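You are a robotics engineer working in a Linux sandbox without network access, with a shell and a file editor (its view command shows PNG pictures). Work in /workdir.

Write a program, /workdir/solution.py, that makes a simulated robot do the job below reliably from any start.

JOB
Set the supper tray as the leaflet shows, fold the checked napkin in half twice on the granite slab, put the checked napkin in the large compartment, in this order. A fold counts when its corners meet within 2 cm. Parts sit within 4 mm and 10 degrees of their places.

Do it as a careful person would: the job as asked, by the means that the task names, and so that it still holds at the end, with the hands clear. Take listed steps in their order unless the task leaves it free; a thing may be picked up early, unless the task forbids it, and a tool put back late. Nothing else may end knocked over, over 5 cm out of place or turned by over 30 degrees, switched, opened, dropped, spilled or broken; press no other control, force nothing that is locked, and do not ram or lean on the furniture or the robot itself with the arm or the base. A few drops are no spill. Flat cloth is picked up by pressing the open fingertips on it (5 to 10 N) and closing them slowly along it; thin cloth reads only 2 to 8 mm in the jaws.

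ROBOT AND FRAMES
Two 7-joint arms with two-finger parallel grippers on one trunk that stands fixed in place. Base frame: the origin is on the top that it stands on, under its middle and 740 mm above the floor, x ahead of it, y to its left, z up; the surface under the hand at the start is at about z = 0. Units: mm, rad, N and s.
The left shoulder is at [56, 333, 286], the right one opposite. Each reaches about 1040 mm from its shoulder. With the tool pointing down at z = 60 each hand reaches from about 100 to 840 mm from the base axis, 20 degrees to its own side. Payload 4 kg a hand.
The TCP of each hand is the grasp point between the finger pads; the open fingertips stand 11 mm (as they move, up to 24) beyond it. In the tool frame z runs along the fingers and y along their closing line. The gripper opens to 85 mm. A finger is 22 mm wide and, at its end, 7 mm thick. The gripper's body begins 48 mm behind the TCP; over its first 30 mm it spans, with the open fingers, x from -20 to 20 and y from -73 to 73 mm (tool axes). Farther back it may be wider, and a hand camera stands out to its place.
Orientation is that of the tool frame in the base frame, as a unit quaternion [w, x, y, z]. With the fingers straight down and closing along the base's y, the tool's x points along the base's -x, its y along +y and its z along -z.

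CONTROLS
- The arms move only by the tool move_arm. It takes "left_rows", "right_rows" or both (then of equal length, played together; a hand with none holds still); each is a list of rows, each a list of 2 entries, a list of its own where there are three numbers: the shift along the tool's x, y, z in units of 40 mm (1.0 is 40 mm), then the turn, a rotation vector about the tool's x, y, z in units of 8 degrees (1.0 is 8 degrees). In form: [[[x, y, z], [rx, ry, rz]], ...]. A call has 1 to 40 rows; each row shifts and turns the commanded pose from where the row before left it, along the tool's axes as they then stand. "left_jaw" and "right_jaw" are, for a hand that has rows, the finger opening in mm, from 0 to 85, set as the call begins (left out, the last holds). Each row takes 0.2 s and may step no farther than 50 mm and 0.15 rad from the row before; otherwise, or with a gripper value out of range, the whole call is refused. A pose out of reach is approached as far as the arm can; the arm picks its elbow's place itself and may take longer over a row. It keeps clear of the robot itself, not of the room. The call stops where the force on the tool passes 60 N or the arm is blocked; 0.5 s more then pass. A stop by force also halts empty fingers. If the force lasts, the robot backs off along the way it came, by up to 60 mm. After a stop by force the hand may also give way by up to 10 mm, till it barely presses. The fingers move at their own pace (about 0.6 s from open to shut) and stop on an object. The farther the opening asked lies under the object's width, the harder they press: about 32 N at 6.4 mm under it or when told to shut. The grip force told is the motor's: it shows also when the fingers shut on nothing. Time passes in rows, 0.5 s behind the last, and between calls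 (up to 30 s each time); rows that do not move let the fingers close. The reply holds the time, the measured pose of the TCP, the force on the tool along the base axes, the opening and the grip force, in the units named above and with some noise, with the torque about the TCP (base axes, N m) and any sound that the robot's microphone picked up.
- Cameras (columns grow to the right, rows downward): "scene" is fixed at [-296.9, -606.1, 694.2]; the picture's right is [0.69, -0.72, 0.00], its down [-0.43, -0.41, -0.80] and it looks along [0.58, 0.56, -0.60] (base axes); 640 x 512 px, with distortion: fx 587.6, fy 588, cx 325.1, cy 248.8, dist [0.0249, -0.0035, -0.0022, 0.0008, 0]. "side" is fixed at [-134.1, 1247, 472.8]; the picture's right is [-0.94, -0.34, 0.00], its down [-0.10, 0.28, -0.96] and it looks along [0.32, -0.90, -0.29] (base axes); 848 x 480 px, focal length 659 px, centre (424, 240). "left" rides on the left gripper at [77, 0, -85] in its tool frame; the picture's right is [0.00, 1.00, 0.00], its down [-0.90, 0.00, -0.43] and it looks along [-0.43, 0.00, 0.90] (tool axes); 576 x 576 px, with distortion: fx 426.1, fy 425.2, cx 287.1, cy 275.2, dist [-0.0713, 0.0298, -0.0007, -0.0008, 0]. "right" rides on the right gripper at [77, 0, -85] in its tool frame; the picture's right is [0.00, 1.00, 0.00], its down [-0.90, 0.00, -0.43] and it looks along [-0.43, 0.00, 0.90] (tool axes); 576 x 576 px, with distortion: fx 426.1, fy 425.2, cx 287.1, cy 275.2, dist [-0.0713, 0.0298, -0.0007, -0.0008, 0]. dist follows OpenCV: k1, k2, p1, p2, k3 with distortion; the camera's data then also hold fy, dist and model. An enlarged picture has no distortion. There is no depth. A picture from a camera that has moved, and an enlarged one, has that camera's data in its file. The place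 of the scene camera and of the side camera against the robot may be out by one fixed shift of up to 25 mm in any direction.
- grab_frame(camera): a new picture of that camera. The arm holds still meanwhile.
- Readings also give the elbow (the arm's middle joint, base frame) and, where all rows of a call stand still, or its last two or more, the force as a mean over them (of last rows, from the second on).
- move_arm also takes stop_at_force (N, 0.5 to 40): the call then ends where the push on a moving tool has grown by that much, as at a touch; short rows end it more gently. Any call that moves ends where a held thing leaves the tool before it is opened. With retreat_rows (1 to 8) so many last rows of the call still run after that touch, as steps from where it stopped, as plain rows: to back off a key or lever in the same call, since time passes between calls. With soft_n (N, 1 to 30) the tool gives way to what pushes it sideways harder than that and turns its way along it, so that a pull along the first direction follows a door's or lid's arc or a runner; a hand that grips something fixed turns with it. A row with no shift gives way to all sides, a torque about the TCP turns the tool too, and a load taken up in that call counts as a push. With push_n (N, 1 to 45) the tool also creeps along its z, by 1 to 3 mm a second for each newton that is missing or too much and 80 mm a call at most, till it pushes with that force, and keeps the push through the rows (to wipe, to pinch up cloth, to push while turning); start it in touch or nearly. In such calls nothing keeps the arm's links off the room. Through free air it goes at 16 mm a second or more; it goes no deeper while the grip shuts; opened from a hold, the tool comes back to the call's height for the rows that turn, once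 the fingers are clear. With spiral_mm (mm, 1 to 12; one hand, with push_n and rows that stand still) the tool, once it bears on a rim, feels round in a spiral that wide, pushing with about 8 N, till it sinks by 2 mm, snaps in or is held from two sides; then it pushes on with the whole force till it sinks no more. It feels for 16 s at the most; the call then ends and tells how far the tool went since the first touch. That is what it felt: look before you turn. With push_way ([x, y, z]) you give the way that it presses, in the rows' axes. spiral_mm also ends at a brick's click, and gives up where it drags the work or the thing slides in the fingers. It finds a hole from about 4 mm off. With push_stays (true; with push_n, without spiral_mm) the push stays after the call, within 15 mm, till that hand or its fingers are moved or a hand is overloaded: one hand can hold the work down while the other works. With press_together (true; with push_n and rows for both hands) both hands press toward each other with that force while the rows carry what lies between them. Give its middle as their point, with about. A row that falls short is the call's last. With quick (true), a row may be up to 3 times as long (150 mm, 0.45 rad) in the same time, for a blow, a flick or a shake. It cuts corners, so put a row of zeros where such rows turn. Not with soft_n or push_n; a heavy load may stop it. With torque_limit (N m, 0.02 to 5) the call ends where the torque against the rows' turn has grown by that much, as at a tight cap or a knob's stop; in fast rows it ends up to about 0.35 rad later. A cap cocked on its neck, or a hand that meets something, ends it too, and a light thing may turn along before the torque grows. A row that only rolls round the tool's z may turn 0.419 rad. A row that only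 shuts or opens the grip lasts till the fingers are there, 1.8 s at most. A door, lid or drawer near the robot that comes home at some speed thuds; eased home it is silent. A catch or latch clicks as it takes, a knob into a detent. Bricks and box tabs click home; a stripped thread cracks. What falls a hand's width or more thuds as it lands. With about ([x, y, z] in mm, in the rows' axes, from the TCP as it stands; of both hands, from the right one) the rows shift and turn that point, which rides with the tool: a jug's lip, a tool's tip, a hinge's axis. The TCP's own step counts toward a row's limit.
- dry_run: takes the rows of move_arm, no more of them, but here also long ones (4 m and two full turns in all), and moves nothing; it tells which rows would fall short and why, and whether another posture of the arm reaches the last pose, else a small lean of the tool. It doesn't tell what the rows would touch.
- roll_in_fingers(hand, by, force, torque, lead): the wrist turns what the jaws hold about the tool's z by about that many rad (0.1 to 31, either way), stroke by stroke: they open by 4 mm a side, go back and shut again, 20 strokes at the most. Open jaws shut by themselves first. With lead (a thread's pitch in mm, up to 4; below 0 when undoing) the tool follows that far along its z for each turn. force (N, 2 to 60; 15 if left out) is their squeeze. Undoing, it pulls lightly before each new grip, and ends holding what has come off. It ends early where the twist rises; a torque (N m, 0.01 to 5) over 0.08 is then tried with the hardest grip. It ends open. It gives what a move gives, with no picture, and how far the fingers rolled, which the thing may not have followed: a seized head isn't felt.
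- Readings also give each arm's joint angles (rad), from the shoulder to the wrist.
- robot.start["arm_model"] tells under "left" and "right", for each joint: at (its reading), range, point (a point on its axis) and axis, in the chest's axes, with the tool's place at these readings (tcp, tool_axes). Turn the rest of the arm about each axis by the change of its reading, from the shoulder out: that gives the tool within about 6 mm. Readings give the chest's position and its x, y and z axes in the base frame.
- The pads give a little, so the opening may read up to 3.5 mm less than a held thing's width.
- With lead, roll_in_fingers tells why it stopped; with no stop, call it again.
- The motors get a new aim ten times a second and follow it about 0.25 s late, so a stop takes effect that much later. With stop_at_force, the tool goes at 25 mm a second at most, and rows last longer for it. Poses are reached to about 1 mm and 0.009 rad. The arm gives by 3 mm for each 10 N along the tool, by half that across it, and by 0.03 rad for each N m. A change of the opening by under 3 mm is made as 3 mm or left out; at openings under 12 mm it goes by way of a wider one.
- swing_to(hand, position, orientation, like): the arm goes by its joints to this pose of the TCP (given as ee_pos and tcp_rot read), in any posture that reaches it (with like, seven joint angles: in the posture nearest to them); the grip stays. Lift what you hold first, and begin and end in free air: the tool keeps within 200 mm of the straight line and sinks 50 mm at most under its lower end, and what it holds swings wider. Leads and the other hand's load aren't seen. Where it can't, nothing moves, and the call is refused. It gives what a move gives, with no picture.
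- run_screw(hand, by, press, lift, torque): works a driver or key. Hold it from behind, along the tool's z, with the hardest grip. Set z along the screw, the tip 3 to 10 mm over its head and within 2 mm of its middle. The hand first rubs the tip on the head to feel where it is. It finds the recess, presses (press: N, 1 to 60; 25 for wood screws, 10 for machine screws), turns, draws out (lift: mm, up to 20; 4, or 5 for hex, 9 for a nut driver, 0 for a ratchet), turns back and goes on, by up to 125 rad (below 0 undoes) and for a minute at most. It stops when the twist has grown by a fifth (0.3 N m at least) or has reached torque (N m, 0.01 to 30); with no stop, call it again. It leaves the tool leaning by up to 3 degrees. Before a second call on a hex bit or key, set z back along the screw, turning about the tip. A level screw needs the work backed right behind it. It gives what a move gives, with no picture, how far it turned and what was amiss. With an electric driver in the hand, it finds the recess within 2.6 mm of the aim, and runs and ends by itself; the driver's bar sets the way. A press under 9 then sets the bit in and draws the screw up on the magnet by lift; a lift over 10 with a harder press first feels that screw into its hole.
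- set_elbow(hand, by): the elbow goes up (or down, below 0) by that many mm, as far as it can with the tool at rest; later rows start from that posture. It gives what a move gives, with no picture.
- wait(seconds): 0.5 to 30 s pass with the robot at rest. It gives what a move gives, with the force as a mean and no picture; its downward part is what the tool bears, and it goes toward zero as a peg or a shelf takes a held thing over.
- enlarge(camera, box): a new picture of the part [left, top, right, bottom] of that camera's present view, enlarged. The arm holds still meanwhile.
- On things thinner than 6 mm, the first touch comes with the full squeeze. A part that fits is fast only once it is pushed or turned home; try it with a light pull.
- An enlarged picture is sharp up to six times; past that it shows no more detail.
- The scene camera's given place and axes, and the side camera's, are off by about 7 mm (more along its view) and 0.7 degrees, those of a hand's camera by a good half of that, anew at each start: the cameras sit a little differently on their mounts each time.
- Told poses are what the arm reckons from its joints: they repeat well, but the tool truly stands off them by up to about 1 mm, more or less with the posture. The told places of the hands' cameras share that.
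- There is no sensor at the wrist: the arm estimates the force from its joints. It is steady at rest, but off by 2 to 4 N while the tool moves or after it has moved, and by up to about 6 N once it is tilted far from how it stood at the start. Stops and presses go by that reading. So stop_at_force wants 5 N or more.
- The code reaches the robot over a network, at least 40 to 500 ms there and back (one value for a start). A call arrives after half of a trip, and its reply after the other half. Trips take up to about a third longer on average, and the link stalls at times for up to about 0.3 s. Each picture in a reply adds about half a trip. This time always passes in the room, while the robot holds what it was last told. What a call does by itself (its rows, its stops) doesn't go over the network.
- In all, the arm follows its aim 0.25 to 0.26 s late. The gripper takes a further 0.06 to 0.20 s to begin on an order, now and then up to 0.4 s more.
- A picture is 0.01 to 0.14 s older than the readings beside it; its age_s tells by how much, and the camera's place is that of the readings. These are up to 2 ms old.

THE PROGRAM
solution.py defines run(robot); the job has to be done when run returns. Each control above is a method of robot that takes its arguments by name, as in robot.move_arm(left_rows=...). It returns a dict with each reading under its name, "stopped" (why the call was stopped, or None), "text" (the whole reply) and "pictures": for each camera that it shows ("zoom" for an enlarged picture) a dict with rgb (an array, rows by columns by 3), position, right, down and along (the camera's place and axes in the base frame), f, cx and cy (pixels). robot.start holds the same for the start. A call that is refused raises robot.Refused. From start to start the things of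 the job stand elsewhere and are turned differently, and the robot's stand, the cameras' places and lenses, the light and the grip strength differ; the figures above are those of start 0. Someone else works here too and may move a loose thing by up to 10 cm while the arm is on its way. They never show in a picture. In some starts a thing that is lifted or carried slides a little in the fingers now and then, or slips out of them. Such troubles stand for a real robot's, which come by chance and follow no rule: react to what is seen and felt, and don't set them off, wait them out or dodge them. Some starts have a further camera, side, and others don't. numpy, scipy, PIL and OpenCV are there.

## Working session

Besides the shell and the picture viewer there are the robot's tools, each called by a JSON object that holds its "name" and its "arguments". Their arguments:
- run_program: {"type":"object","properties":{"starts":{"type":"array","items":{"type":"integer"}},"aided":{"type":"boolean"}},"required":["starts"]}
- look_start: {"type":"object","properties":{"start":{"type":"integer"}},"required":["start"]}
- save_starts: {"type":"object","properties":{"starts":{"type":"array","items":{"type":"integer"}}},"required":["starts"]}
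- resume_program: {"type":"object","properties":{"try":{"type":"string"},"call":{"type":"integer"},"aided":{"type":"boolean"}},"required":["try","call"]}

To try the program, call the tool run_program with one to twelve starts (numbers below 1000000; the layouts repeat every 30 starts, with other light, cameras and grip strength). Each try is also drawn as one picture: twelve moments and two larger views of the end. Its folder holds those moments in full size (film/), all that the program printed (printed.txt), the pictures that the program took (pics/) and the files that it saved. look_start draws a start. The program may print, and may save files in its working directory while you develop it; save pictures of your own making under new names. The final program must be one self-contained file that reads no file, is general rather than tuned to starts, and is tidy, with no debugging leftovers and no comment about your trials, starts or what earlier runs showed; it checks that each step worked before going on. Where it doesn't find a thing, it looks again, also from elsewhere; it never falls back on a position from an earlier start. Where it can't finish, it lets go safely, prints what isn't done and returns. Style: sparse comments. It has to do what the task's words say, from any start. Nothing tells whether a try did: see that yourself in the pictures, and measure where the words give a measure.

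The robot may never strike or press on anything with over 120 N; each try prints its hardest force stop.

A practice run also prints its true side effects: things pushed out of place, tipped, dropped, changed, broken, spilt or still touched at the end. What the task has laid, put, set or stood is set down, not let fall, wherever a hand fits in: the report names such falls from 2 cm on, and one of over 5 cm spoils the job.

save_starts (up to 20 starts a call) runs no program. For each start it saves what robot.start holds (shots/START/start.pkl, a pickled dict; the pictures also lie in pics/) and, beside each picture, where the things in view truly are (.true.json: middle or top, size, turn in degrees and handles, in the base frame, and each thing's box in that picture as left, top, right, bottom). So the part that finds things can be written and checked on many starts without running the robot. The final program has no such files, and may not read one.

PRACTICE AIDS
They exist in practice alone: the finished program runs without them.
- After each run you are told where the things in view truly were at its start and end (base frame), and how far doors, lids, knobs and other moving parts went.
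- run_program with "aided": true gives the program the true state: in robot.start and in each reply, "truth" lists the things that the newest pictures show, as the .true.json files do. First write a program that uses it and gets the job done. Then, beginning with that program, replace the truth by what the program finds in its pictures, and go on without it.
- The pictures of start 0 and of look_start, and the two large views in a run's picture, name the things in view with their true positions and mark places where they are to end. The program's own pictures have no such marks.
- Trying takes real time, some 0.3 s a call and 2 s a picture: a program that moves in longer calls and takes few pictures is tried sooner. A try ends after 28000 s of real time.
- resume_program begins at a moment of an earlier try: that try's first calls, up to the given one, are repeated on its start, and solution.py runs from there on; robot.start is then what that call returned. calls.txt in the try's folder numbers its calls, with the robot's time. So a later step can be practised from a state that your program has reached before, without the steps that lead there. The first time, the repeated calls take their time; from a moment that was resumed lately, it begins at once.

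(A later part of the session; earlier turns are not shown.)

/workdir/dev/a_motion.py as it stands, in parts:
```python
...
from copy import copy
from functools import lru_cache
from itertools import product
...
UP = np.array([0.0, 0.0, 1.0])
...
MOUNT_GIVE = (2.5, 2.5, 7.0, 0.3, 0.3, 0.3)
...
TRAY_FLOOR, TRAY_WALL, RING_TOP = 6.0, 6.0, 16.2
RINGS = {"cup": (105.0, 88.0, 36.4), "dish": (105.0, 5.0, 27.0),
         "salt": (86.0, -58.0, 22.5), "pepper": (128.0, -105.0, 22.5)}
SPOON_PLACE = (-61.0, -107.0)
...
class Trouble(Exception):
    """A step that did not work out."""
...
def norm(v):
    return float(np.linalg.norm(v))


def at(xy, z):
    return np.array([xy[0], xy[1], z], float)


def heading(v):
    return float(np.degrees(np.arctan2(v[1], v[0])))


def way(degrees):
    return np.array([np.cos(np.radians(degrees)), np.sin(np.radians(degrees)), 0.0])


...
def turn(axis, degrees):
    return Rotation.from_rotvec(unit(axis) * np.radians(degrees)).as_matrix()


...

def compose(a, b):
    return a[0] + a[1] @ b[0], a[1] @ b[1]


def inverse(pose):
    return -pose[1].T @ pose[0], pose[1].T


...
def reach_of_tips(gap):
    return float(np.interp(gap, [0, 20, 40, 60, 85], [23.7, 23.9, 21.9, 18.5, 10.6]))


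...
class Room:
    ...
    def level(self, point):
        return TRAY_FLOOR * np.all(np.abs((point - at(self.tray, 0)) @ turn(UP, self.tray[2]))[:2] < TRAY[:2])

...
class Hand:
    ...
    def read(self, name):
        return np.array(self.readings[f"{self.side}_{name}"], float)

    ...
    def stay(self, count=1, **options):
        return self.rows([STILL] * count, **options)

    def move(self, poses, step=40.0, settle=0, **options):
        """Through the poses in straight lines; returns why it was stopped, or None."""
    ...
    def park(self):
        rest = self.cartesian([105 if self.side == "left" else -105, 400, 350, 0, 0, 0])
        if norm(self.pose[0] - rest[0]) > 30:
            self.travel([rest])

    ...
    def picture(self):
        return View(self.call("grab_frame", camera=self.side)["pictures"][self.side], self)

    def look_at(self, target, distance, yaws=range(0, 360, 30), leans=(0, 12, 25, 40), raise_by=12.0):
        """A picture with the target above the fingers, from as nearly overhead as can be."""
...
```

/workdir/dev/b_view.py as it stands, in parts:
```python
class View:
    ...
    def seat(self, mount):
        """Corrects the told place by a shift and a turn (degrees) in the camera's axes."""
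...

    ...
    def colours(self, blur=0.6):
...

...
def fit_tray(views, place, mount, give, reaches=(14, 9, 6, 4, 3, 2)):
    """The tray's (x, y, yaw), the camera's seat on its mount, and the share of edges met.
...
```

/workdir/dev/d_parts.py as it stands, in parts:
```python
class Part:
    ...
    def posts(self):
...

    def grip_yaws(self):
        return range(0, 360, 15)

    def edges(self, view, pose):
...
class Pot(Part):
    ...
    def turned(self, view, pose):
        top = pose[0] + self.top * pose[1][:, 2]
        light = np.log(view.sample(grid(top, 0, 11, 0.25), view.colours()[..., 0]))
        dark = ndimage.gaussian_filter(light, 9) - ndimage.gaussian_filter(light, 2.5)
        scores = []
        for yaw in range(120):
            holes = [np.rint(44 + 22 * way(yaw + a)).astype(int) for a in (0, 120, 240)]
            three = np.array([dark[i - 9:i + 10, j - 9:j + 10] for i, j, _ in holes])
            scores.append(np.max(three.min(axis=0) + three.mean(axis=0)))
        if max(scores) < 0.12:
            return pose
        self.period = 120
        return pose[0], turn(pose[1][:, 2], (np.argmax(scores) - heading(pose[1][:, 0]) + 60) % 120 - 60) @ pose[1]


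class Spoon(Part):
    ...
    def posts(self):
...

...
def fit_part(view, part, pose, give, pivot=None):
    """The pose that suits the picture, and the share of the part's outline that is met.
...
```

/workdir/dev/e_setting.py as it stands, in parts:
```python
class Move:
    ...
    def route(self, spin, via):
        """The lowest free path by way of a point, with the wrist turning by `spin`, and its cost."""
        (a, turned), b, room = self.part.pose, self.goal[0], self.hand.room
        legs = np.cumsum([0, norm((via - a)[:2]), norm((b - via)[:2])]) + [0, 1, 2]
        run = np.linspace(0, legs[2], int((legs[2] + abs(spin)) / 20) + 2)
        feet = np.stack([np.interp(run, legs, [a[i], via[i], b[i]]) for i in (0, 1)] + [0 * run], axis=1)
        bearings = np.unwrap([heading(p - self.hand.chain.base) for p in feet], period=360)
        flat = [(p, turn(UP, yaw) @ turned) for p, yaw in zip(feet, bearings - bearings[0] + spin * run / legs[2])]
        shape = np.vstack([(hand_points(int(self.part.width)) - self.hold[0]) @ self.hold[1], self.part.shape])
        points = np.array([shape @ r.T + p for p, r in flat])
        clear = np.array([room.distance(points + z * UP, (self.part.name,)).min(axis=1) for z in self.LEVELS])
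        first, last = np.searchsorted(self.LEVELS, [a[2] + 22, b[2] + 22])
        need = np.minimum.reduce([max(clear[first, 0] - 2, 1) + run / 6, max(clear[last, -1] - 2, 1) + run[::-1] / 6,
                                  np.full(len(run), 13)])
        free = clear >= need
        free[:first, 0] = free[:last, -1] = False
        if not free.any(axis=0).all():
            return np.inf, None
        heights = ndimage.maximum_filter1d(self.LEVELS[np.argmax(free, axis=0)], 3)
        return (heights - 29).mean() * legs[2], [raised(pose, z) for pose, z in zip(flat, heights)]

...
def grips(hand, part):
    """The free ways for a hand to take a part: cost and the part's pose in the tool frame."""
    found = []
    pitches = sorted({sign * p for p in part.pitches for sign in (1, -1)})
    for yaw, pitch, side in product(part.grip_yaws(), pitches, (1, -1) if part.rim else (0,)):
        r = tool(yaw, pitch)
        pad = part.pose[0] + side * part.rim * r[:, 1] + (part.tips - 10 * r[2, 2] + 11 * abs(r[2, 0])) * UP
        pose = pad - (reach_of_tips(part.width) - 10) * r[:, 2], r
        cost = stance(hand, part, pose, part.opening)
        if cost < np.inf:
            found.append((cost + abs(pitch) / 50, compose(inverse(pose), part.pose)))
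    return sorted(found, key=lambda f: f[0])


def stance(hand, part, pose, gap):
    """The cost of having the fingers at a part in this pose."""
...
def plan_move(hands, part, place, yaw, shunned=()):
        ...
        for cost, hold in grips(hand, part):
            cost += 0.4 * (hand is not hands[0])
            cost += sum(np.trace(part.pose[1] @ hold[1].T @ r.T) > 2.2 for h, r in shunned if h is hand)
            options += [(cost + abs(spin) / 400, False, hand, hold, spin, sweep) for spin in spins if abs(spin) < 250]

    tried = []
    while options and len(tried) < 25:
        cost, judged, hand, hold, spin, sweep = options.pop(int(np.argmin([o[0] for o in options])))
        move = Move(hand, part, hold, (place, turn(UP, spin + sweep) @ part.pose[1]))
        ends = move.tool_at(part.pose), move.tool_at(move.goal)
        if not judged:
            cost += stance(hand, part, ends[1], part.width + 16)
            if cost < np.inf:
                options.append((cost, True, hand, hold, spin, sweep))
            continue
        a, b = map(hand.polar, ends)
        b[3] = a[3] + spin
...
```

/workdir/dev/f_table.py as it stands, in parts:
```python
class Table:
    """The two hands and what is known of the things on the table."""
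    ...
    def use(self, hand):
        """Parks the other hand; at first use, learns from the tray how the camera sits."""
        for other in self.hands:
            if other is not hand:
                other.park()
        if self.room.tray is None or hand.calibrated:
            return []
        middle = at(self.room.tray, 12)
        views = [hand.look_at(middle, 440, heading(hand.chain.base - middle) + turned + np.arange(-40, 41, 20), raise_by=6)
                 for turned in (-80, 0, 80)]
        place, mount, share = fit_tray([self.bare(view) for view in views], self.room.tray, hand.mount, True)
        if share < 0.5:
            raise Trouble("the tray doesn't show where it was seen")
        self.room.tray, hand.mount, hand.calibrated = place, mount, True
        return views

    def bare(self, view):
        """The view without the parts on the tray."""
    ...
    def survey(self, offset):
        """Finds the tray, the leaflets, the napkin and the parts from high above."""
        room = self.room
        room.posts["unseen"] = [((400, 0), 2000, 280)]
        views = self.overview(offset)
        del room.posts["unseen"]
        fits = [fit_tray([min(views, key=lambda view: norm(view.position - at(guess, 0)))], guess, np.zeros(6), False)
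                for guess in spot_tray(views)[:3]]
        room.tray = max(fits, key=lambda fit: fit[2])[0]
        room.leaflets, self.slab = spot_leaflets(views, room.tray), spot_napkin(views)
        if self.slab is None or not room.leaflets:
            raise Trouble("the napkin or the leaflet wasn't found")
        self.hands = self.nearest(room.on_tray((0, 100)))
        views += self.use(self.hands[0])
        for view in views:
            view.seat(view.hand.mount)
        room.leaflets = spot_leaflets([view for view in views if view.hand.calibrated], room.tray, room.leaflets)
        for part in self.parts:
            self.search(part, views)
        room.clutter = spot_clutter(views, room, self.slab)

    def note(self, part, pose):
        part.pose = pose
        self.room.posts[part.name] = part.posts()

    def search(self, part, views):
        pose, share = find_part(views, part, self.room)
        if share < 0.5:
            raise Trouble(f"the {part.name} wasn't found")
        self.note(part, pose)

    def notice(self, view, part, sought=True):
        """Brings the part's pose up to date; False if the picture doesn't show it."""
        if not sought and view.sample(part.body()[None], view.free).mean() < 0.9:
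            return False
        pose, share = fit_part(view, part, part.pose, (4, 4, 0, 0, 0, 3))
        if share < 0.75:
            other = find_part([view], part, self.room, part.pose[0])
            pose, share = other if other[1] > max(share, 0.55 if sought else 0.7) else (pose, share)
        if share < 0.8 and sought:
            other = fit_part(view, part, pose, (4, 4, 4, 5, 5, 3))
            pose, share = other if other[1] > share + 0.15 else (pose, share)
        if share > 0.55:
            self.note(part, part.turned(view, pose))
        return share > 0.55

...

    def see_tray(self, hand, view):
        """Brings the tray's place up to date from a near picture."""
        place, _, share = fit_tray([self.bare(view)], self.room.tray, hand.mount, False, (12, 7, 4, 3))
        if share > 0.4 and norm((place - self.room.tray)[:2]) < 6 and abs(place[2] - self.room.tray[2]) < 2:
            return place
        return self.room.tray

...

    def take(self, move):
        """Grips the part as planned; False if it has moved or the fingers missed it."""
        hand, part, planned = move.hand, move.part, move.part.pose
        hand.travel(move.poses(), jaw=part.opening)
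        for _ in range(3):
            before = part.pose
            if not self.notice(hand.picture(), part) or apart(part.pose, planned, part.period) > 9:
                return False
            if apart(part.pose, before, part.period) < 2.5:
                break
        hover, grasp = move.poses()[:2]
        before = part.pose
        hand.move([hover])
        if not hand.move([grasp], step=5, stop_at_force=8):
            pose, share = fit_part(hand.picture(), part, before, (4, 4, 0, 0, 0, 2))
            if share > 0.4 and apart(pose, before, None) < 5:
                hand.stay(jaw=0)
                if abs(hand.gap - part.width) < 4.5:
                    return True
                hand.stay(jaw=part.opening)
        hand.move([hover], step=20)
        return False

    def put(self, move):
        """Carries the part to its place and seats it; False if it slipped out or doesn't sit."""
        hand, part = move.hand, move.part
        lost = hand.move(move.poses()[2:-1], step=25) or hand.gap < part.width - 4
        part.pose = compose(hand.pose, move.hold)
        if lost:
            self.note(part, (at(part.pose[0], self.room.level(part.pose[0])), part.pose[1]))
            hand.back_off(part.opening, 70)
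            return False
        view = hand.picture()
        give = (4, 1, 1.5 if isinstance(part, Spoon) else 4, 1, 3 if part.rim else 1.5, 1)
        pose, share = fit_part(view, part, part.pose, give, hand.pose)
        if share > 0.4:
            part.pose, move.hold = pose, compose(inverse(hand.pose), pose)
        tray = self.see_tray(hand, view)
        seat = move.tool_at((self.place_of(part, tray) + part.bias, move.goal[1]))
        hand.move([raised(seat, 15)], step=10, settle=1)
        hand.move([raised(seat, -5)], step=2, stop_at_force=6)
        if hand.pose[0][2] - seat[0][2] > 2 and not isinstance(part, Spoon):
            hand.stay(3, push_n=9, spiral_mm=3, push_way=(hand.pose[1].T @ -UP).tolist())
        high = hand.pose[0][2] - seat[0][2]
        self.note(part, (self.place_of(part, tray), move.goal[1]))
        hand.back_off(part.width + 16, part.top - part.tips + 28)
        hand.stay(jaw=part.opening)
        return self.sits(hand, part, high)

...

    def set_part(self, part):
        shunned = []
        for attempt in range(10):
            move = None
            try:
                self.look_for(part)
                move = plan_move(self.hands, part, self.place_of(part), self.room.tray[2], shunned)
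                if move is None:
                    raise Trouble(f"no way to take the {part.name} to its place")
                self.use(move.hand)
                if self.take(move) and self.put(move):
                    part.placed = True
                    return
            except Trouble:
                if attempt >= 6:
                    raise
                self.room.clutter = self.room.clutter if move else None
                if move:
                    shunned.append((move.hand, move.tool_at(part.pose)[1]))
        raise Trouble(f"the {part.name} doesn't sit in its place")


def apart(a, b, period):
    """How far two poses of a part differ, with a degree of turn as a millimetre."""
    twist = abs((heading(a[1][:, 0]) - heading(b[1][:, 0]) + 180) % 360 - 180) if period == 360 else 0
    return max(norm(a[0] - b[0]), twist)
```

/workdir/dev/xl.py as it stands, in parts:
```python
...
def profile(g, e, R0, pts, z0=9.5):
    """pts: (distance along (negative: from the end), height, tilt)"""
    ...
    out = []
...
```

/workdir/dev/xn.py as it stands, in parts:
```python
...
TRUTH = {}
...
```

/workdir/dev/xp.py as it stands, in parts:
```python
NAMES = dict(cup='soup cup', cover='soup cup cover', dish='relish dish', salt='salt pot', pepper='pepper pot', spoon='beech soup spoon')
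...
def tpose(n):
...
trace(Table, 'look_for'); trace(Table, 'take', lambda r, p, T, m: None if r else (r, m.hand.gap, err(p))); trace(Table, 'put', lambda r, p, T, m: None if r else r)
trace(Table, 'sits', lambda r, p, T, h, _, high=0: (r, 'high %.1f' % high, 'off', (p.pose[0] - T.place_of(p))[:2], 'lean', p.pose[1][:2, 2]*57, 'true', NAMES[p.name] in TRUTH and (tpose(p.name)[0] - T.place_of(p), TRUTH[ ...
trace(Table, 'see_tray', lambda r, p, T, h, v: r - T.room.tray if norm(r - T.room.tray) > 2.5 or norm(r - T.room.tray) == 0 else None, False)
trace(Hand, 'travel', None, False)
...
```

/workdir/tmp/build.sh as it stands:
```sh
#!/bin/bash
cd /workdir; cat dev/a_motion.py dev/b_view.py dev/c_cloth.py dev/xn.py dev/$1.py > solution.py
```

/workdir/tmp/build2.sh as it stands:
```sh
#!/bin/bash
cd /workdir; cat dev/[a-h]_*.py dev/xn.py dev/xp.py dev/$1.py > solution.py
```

```bash
cd /workdir; python - <<'EOF'
s=open('dev/f_table.py').read()
def rep(a,b):
    global s
    assert s.count(a)==1,(a,s.count(a)); s=s.replace(a,b)
a=s.index('        middle = at(self.room.tray, 12)'); b=s.index('        if share < 0.5:\n            raise Trouble("the tray doesn')
s=s[:a]+'''        middle = at(self.room.tray, 12)
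        yaws = heading(hand.chain.base - middle) + np.arange(-40, 41, 20)
        views = [hand.look_at(middle, distance, yaws + turned, raise_by=6)
                 for turned, distance in ((-90, 440), (0, 320), (90, 440))]
        place, mount, share = fit_tray([self.bare(view) for view in views], self.room.tray, hand.mount,
                                       (10, 10, 1.5, *MOUNT_GIVE))
'''+s[b:]
rep('''        if share < 0.5:
            raise Trouble("the tray doesn't show where it was seen")
        self.room.tray, hand.mount, hand.calibrated = place, mount, True
''','''        if share < 0.7:
            raise Trouble("the tray doesn't show where it was seen")
        self.note_tray(place)
        hand.mount, hand.calibrated = mount, True
''')
rep("guess, np.zeros(6), False)","guess, np.zeros(6), (10, 10, 2))")
rep('''    def search(self, part, views):''','''    def note_tray(self, place):
        for part in self.parts:
            if part.placed:
                self.note(part, (part.pose[0] + self.place_of(part, place) - self.place_of(part), part.pose[1]))
        self.room.tray = place

    def search(self, part, views):''')
rep('''            other = fit_part(view, part, pose, (4, 4, 4, 5, 5, 3))
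''','''            other = max((fit_part(view, part, guess, (4, 4, 3, 7, 7, 3)) for guess in part.leaning(pose, self.room)),
                        key=lambda fit: fit[1])
''')
a=s.index('    def see_tray('); b=s.index('    def take(')
s=s[:a]+'''    def see_tray(self, view, span):
        """The tray's place as a near picture shows it, looked for within `span` of the last."""
        view, last = self.bare(view), self.room.tray
        fits = [fit_tray([view], last + [x, y, 0], view.hand.mount, (2, 2, 0.4), (5, 3, 2))
                for x, y in product(np.linspace(-span, span, 2 + span // 3), repeat=2)]
        place, _, share = max(fits, key=lambda fit: fit[2] - 0.02 * norm(fit[0] - last))
        return place if share > 0.45 else last

    def place_of(self, part, tray=None):
        tray = self.room.tray if tray is None else tray
        if part.under:
            cup = self.parts[0]
            return cup.pose[0] + self.place_of(cup, tray) - self.place_of(cup) + (cup.top - 7) * UP
        spot = RINGS[part.name][:2] if part.name in RINGS else SPOON_PLACE
        return at(tray, TRAY_FLOOR) + turn(UP, tray[2]) @ at(spot, 0)

'''+s[b:]
rep("apart(part.pose, planned, part.period) > 9","part.moved(planned) > 9")
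rep("apart(part.pose, before, part.period) < 2.5","part.moved(before) < 2.5")
rep('''        before = part.pose
        hand.move([hover])
''','''        hand.move([hover])
''')
rep("fit_part(hand.picture(), part, before, (4, 4, 0, 0, 0, 2))","fit_part(hand.picture(), part, part.pose, (4, 4, 0, 0, 0, 2))")
rep("apart(pose, before, None) < 5","norm(pose[0] - part.pose[0]) < 5")
rep("tray = self.see_tray(hand, view)\n","tray = self.see_tray(view, 3)\n")
rep("seat[0][2] > 2 and","seat[0][2] > 4.5 and")
rep("        high = hand.pose[0][2] - seat[0][2]\n","")
a=s.index('        hand.stay(jaw=part.opening)\n        return self.sits('); b=s.index('    def set_part(')
s=s[:a]+'''        return self.sits(hand, part)

    def sits(self, hand, part):
        """Whether the part is seen in its place. Nothing guides the spoon, so its aim is corrected."""
        loose = isinstance(part, Spoon)
        view = hand.look_at((2 * self.place_of(part) + at(self.room.tray, 0)) / 3, 320)
        self.note_tray(self.see_tray(view, 10))
        pose, share = fit_part(view, part, (self.place_of(part), part.pose[1]), (4, 4, 0, 0, 0, 3))
        if share < 0.6:
            return False
        self.note(part, part.turned(view, pose))
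        off = pose[0] - self.place_of(part)
        twist = (heading(part.pose[1][:, 0]) - self.room.tray[2] + 60) % 120 - 60 if part.period else 0
        if loose and 2.2 < norm(off) < 6:
            part.bias = part.bias - 0.6 * off
        return norm(off) < (2.2 if loose else 2.8) and abs(twist) < 6.5

'''+s[b:]
s=s[:s.index('\n\ndef apart(')]
open('dev/f_table.py','w').write(s.rstrip()+'\n')

s=open('dev/d_parts.py').read()
rep('''    def grip_yaws(self):
        return range(0, 360, 15)
''','''    def moved(self, before):
        """How far its foot or its top has moved."""
        return max(norm(self.pose[0] - before[0] + z * (self.pose[1] - before[1])[:, 2]) for z in (0, self.top))

    def leaning(self, pose, room):
        """Poses near the given one in which the part leans on something."""
        middle, leans = pose[0] + 0.6 * self.top * pose[1][:, 2], [turn(way(a), 14) for a in range(0, 360, 90)]
        z = room.level(pose[0]) + self.profile[0][0] / 4
        return [pose] + [(at(middle - 0.6 * self.top * lean[:, 2], z), lean @ upright(pose[1])) for lean in leans]

    def grip_yaws(self):
        return range(0, 360, 15)
''')
rep('''    def grip_yaws(self):
        return heading(''','''    def moved(self, before):
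        return max(norm(self.pose[0] - before[0] + x * (self.pose[1] - before[1])[:, 0]) for x in (-55, 55))

    def leaning(self, pose, room):
        return [pose] + [(at(pose[0], z), upright(pose[1]) @ turn([0, 1, 0], a)) for z, a in ((18, 0), (10, 9), (10, -9))]

    def grip_yaws(self):
        return heading(''')
rep("view.colours()[..., 0]))\n        dark","view.colours()[..., 0]) + 1)\n        dark")
open('dev/d_parts.py','w').write(s)

s=open('dev/a_motion.py').read()
rep('''def compose(a, b):''','''def upright(r):
    """The same turn about the vertical, without its lean."""
    return turn(np.cross(r[:, 2], UP), np.degrees(np.arccos(min(r[2, 2], 1.0)))) @ r


def compose(a, b):''')
open('dev/a_motion.py','w').write(s)

s=open('dev/e_setting.py').read()
rep("(a, turned), b, room = self.part.pose, self.goal[0], self.hand.room","a, b, turned, room = self.part.pose[0], self.goal[0], upright(self.part.pose[1]), self.hand.room")
rep('''    found = []
    pitches''','''    found, level = [], (np.zeros(3), upright(part.pose[1]))
    pitches''')
rep('''        pad = part.pose[0] + side''','''        pad = side''')
rep('''        pose = pad - (reach_of_tips(part.width) - 10) * r[:, 2], r
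        cost = stance(hand, part, pose, part.opening)
''','''        hold = compose(inverse((pad - (reach_of_tips(part.width) - 10) * r[:, 2], r)), level)
        cost = stance(hand, part, compose(part.pose, inverse(hold)), part.opening)
''')
rep("compose(inverse(pose), part.pose)))","hold))")
rep("turn(UP, spin + sweep) @ part.pose[1]))","turn(UP, spin + sweep) @ upright(part.pose[1])))")
open('dev/e_setting.py','w').write(s)

s=open('dev/xp.py').read()
rep("lambda r, p, T, h, _, high=0: (r, 'high %.1f' % high, 'off', (p.pose[0] - T.place_of(p))[:2], 'lean', p.pose[1][:2, 2]*57, 'true', NAMES[p.name] in TRUTH and (tpose(p.name)[0] - T.place_of(p),","lambda r, p, T, h, _: (bool(r), 'off', (p.pose[0] - T.place_of(p))[:2], 'true', NAMES[p.name] in TRUTH and (tpose(p.name)[0] - T.place_of(p, np.array([*TRUTH['supper tray']['centre'][:2], TRUTH['supper tray']['yaw'] + 90])),")
rep("lambda r, p, T, h, v: r - T.room.tray if norm(r - T.room.tray) > 2.5","lambda r, p, T, v, span: r - T.room.tray if norm(r - T.room.tray) > 3")
open('dev/xp.py','w').write(s)
EOF
cat tmp/mc.py; sed -n 1,130p dev/xn.py
```

```text
exec(open('/workdir/tmp/vl.py').read())
class Robot:
    class Refused(Exception): pass
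    def __init__(s,n):
        s.start=pickle.load(open('/workdir/shots/%d/start.pkl'%(n%30),'rb')); s.r=dict(s.start); s.ch={h:Chain(s.start,h) for h in('left','right')}; s.rows=0; s.swings=0; s.worst=0; s.width=None
    def put(s,h,p,R,q):
        x,y,z,w=Rotation.from_matrix(R).as_quat(); s.r[h+'_ee_pos']=p.tolist(); s.r[h+'_tcp_rot']=[w,x,y,z]; s.r[h+'_joint angles']=q.tolist()
    def move_arm(s,**k):
        for h in('left','right'):
            if h+'_rows' not in k: continue
            p=np.array(s.r[h+'_ee_pos']); w,x,y,z=s.r[h+'_tcp_rot']; R=Rotation.from_quat([x,y,z,w]).as_matrix(); q=np.array([s.r[h+'_joint angles']])
            if h+'_jaw' in k: s.r[h+'_finger_gap']=max(k[h+'_jaw'],s.width or 0)
            for d,r in k[h+'_rows']:
                assert np.linalg.norm(d)*40<=50 and np.linalg.norm(r)*8<=8.6; s.rows+=1
                p=p+R@np.array(d)*40; R=R@Rotation.from_rotvec(np.radians(8*np.array(r))).as_matrix(); q,m,pts=s.ch[h].approach(q,(p,R),3); s.worst=max(s.worst,s.ch[h].strain(q,m,pts)[0])
            s.put(h,p,R,q[0])
        return dict(s.r,text='',stopped=None)
    def swing_to(s,hand,position,orientation,like):
        w,x,y,z=orientation; s.swings+=1; s.put(hand,np.array(position),Rotation.from_quat([x,y,z,w]).as_matrix(),np.array(like)); return dict(s.r,text='',stopped=None)
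Hand.picture=lambda s:None
def fit_part(v,p,pose,*a): return pose,1.0
def scene(l):
    r=Robot(l); T=Table(r); th=things(l); room=T.room; T.slab=np.array(th['granite slab']['top']); tr=T.slab+[-14,370,0]; room.tray=np.array([tr[0],tr[1],-1.]); room.leaflets=[(at(np.array(th['leaflet']['centre'])-[96,-2,0],0),-1.)]
    T.hands=T.nearest(room.on_tray((0,100)))
    for h in T.hands: h.calibrated=True
    for p in T.parts:
        T.note(p,(at(th[NAMES[p.name]]['centre'],0),turn(UP,th[NAMES[p.name]]['yaw']+90)))
        if isinstance(p,Pot): p.period=120
    return r,T,th
if __name__=='__main__' and sys.argv[0].endswith('mc.py'):
  for seed in range(int(sys.argv[1]),int(sys.argv[2])):
    l=seed%30; rng=np.random.default_rng(seed); r,T,th=scene(l); room=T.room; out=[]
    T.see_tray=lambda h,v:room.tray; T.sits=lambda *a:True
    for part in T.parts:
        r.width=part.width; state=dict(n=0)
        def notice(view,p,sought=True):
            if sought:
                state['n']+=1
                if state['n']==2:
                    for _ in range(100):
                        pose=(p.pose[0]+rng.uniform(45,100)*way(rng.uniform(0,360)),turn(UP,rng.normal(0,10))@p.pose[1]); keep=room.posts['trunk']; room.posts['trunk']=keep[:3]
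                        ok=room.distance(p.body(pose)*[1,1,0]+[0,0,5],(p.name,'table')).min()>15 and pose[0][1]<room.tray[1]+425-p.radius; room.posts['trunk']=keep
                        if ok: T.note(p,pose); break
            return True
        T.notice=notice; t=time.time(); r.worst=0
        try: T.set_part(part); out.append('%s %d %.1f %.0fs'%(part.name,state['n'],r.worst,time.time()-t))
        except Trouble as e: out.append('%s FAIL %s %s'%(part.name,part.pose[0][:2].round(),e)); T.note(part,(T.place_of(part),np.eye(3)))
    print(seed,' | '.join(out),r.rows,r.swings,flush=True)

import os, time, pickle
from itertools import combinations
np.set_printoptions(precision=1, suppress=True, linewidth=200)
LOG = open('log.txt', 'a')
def log(*a): print(*a, file=LOG, flush=True)
def start_no(): return int(os.getcwd().split('start')[-1].split('_')[0])
_call = Hand.call
TRUTH = {}
def _logged(self, control, **k):
    t = time.time()
    r = _call(self, control, **k); h = self.side
    for x in r.get('truth', []): TRUTH[x['name']] = x
    if h+'_ee_pos' in r:
        known = ('_ee_pos','_tcp_rot','_ft_force','_torque','_finger_gap','_grasp_force','_joint angles','_elbow','chest','time','joints allow','mean force','stops so far')
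        extra = [l[:200] for l in r['text'].split('\n') if not any(x in l.split(':')[0] for x in known)]
        log('%.1f' % r['time'], control, h, {a: (len(v) if 'rows' in a and not isinstance(v, int) else v) for a, v in k.items() if a not in ('hand','position','orientation','like')}, '->', r[h+'_ee_pos'], 'F', r[h+'_ft_force'], 'T', r[h+'_torque'], 'gap', r[h+'_finger_gap'], r[h+'_grasp_force'], 'q', np.round(r[h+'_joint angles'], 2).tolist(), extra or '', 'real %.1f' % (time.time()-t))
    return r
Hand.call = _logged
def zoom_at(H, cam, P, size):
    c = H.robot.start['pictures'][cam]
    d = np.array(P, float) - c['position']; z = d @ c['along']
    u, v = c['cx'] + c['f']*(d @ c['right'])/z, c['cy'] + c['f']*(d @ c['down'])/z
    h, w = c['rgb'].shape[:2]; a = min(w/2, size/2*c['f']/z); b = a*h/w
    u = np.clip(u, a, w-a); v = np.clip(v, b, h-b)
    return H.call('enlarge', camera=cam, box=[int(x) for x in (u-a, v-b, u+a, v+b)])['pictures']['zoom']
def own(): return np.array(TRUTH['checked napkin']['own_corners'])
def setup(robot, sides=('right',)):
    for x in robot.start['truth']: TRUTH[x['name']] = x
    slab = np.array(TRUTH['granite slab']['top']); tray = slab + [-14, 370, 0]
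    room = Room(); room.tray = np.array([tray[0], tray[1], -1.0]); room.leaflets = [(at(np.array(TRUTH['leaflet']['centre']) - [96, -2, 0], 0), -1.0, 212) if 'leaflet' in TRUTH else (at(tray + [193, 46, 0], 0), -1.0, 232), (at(tray + [193, 820, 0], 0), -1.0, 235)]
    for n, r, h in (('soup cup', 42, 68), ('soup cup cover', 42, 34), ('salt pot', 17, 54), ('pepper pot', 17, 54), ('relish dish', 26, 32)):
        if n in TRUTH: room.posts[n] = [(TRUTH[n]['centre'][:2], r, h)]
    rd = dict(robot.start); hands = {s: Hand(robot, rd, room, s) for s in ('left', 'right')}
    L = hands['left']; L.travel([L.cartesian([118, 420, 350, 0, 0, 0])])
    H = hands['right']; b = heading(H.chain.base - tray)
    views = [H.look_at(at(tray, 12), 440, [b + o + d for d in (0, -20, 20, -40, 40)], raise_by=6) for o in (-80, 0, 80)]
    room.tray, H.mount, q = fit_tray(views, room.tray, H.mount, True)
    log('calibrated', room.tray, H.mount.round(2).tolist(), q)
    pickle.dump(H.mount, open('mount.pkl', 'wb'))
    return hands, slab
def look_cloth(H, near, dist, tag, z=9.5):
    V = H.look_at(at(near, z), dist, [89, 179, 269, 359]); O = see_napkin(V, at(near, z))
    log('PIC', tag, 'size', O.size, 'whole', O.whole)
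    return O
class Fr:
    def __init__(s, K1, u, v, order): s.K1, s.u, s.v, s.order = at(K1, 0), u, v, list(order)
    def P(s, a, b): return s.K1 + a*s.u + b*s.v
    def n(s, f): return np.sin(np.radians(f))*s.u + np.cos(np.radians(f))*s.v
    def hd(s, f): return heading(s.n(f))
    def note(s, tag):
        t = TRUTH['checked napkin']; c = own()[s.order]
        L = np.array([[round((k - s.K1) @ s.u), round((k - s.K1) @ s.v), k[2]] for k in c]).astype(int)
        log('LOC', tag, L.tolist(), 'top', int(t['top_z']), t['lies_open'], (L[0]-L[2])[:2].tolist(), (L[1]-L[3])[:2].tolist(), 'sp', int(max(norm(a-b) for a, b in combinations(c, 2)))); return c
def track5(pts, flip, z0):
    out = []
    for p, h, hd, t, *r in pts:
        R = turn(np.cross(UP, way(hd)), t) @ turn(way(hd), r[0] if r else 0) @ tool(hd + flip)
        out.append((at(p, z0 + h) - TIP*R[:, 2], R))
    return out
def rollpath(F, g, end, D, phi1, h, k, last, tilt, t0=0, tend=30, roll=0, rise=45, hend=12, hd0=0):
    D0 = norm(at(end - g, 0)); f0 = np.degrees(np.arctan2((end-g) @ F.u, (end-g) @ F.v))
    pts = [(g, 0, F.hd(hd0), t0, roll), (g + 0.3*rise*F.n(0), 0.6*rise, F.hd(hd0*0.7 + k*phi1*0.3), t0 + (tilt-t0)*0.6, roll*0.6), (g + 0.9*rise*F.n(phi1/2), rise, F.hd(hd0*0.3 + k*phi1*0.7), tilt, roll*0.3), (g + D*F.n(phi1), 30 + (h-20), F.hd(k*phi1), tilt)]
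    for s in np.linspace(0, 1, 7)[1:]:
        f = phi1 + (f0-phi1)*s
        pts.append((g + (D + (D0-D)*s)*F.n(f), h if s < 0.9 else hend, F.hd(k*phi1*(1-s) + last*s), min(tilt, tend + 45*(1-s))))
    return pts
def pinch(H, pose, jaw, force=7, lift=0.0):
    p, R = pose; p = p + (TIP - reach_of_tips(jaw))*R[:, 2] + lift*UP
    H.move([(p + 2*UP, R)], step=20, jaw=jaw)
    H.stay(3, push_n=force)
    H.stay(2, push_n=force, jaw=0)
    log('pinched', H.gap)
def release(H, v, kind, z0, opening=22):
    H.stay(1, jaw=opening)
    p, R = H.pose
    if kind == 0:
        H.move([(p + 8*UP - 12*R[:, 2], R), (p - 25*R[:, 2] + 70*UP, R)], step=25)
    else:
        low = (hand_points(int(opening))[:40*3] @ R.T + p)[:, 2].min()
        low = (hand_points(int(opening)) @ R.T + p)[:, 2].min()
        p = p + (z0 + 1.5 - low)*UP
        H.move([(p, R), (p + kind*v, R), (p + (kind + 10)*v + 70*UP, R)], step=12)
import json
def rec(kind, **k):
    with open('rec.jsonl', 'a') as f: print(json.dumps(dict(kind=kind, **k), default=lambda x: np.round(np.asarray(x, float), 1).tolist()), file=f)
def loc(F): return np.array([[(k - F.K1) @ F.u, (k - F.K1) @ F.v, k[2]] for k in own()[F.order]])
def roll2(F, g, end, D, P):
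    phi, h, k, last, tilt, rise, hd0 = (P[x] for x in 'phi h k last tilt rise hd0'.split()); t0 = P.get('t0', 0)
    D0 = norm(at(end - g, 0)); f0 = np.degrees(np.arctan2((end-g) @ F.u, (end-g) @ F.v)); y1 = k*phi - hd0
    pts = [(g, 0, F.hd(hd0), t0), (g + 0.3*rise*F.n(hd0), 0.6*rise, F.hd(hd0*0.7 + y1*0.3), t0 + (tilt-t0)*0.6), (g + 0.9*rise*F.n((phi + hd0)/2), rise, F.hd(hd0*0.3 + y1*0.7), tilt), (g + D*F.n(phi), 10 + h, F.hd(y1), tilt, P['roll']*0.5)]
    for s in np.linspace(0, 1, 7)[1:]:
        f = phi + (f0-phi)*s; b = np.sin(np.pi*s)
        pts.append((g + (D + (D0-D)*s + P['bulge']*b)*F.n(f), h if s < 0.9 else 12, F.hd(k*phi*(1-s) + last*s - hd0 + P['ymid']*b), min(tilt, P.get('tend', 30) + 45*(1-s)), P['roll']*(b if s > 0.5 else 0.5 + b/2)))
    return pts
def pinch2(H, F, inner, hd, flip, jaw, dh, force, still, ztop):
    """inner: where the inner finger's face stands."""
    n = way(hd); tl = lambda g: -np.degrees(np.arcsin(min(dh/max(g, 14), 0.14)))
    p, R = track5([(inner - jaw/2*n, -dh/2, hd, tl(jaw))], flip, ztop)[0]
    p = p + (TIP - reach_of_tips(jaw))*R[:, 2]
    H.move([(p + 2*UP, R)], step=20, jaw=jaw, settle=1)
    H.stay(3, push_n=force)
    gs = [jaw] + [g for g in np.arange(jaw - 8, 13, -8)] + [0]
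    for g0, g1 in zip(gs, gs[1:]):
        R = H.pose[1]
        shift = R.T @ (n*(g0 - g1)/2*still*(1 if g1 else 0.5)) - [0, 0, reach_of_tips(g1) - reach_of_tips(g0)]
        spin = R.T @ np.cross(UP, n)*(tl(g1) - tl(g0))
        H.rows([[(shift/40).tolist(), (spin/8).tolist()], STILL], jaw=g1, push_n=force)
    log('pinched', H.gap)
def feasible(H, W, gap=0):
    if os.environ.get("DBG"): log("feas", H.room.clearance(W, gap, ("table",)), H.chain.follow(H.joints[None], subdivide(H.pose, W, 40)), H.joints.round(2).tolist())
    return H.room.clearance(W, gap, ('table',)) > 5 and H.chain.follow(H.joints[None], subdivide(H.pose, W, 40))[0] < 0.97
def errs(F, tag, **k):
    L = loc(F); log('LOC', tag, L[:, :2].round().astype(int).tolist(), 'top', int(TRUTH['checked napkin']['top_z']), (L[0]-L[2])[:2].round().astype(int).tolist(), (L[1]-L[3])[:2].round().astype(int).tolist(),
        'sp', int(max(norm((a-b)[:2]) for a, b in combinations(L, 2))), k or ''); rec(tag, K=L, **k); return L
def rub(H, p, d, force, z=10.5, jaw=0):
    d = at(d, 0); hd = heading(d)
    path = lambda f: [(at(p, z + 45 + TIP), tool(hd + f)), (at(p, z + 3 + TIP), tool(hd + f)), (at(p + d, z + TIP), tool(hd + f)), (at(p + d, z + 45 + TIP), tool(hd + f))]
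    b = H.easiest([(abs(H.polar(path(f)[0])[3] - H.polar(H.pose)[3])/900, path(f)) for f in (0, 90, 180, -90)], jaw, spare=('table',))
    if b is None: log('LOC unreachable rub'); return
    W = b[1]; H.travel(W, jaw=jaw); H.move(W[1:2], step=25); H.stay(3, push_n=force); q, R = H.pose
    H.move([(q + d, R)], step=6, push_n=force, settle=1); q, R = H.pose
    H.move([(q + 45*UP, R)], step=25)
def straddle(H, pose, jaw, force):
    p, R = pose; p = p + (TIP - reach_of_tips(jaw))*R[:, 2]
    H.move([(p + 2*UP, R)], step=20, jaw=jaw, settle=1); H.stay(3, push_n=force)
    gs = [jaw] + [g for g in np.arange(jaw - 12, 13, -12)] + [0]
    for g0, g1 in zip(gs, gs[1:]):
        H.rows([[[0, 0, -(reach_of_tips(g1) - reach_of_tips(g0))/40], [0, 0, 0]], STILL], jaw=g1, push_n=force)
    log('pinched', H.gap)
```

```bash
cd /workdir; cat > dev/h_run.py <<'EOF'


def run(robot):
    table = Table(robot)
    steps = [("look over the table", table.get_bearings)]
    steps += [(f"set the {part.name}", partial(table.set_part, part)) for part in table.parts]
    for done, (_, step) in enumerate(steps):
        try:
            step()
        except (Trouble, robot.Refused) as trouble:
            print(f"Stopped: {trouble}. Not done:", ", ".join(name for name, _ in steps[done:]))
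            break
    for hand in table.hands:
        with suppress(Trouble, robot.Refused):
            hand.park()
EOF
sed -i 's/from functools import lru_cache/from functools import lru_cache, partial/' dev/a_motion.py
python - <<'EOF'
s=open('/workdir/dev/f_table.py').read()
s=s.replace('''    def note(self, part, pose):''','''    def get_bearings(self):
        for offset in (0, 20):
            with suppress(Trouble):
                return self.survey(offset)
        self.survey(-20)

    def note(self, part, pose):''')
s=s.replace('''        room = self.room
        room.posts["unseen"]''','''        room, room.tray, room.leaflets = self.room, None, []
        room.posts["unseen"]''') if False else s
open('/workdir/dev/f_table.py','w').write(s)
EOF
sed -i 's/T.see_tray=lambda h,v:room.tray/T.see_tray=lambda v,s:room.tray/' tmp/mc.py; python tmp/mc.py 0 3
sed -i 's#cat dev/\[a-h\]_\*.py dev/xn#cat dev/[a-g]_*.py dev/xn#' tmp/build2.sh; bash tmp/build2.sh x22; python -c "import solution"; rm -f log.txt
```

```text
0 cup 4 0.9 3s | cover 4 0.3 2s | dish 4 0.1 1s | salt 4 0.1 2s | pepper 4 0.3 3s | spoon 4 0.7 2s 655 6
1 cup 4 0.9 3s | cover 4 0.3 2s | dish 4 0.4 2s | salt 4 0.1 3s | pepper 4 0.6 2s | spoon 4 0.7 2s 767 10
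2 cup 4 1.1 2s | cover 4 0.3 1s | dish 4 0.5 2s | salt 4 0.3 2s | pepper 4 0.5 2s | spoon 4 0.7 2s 714 4
```

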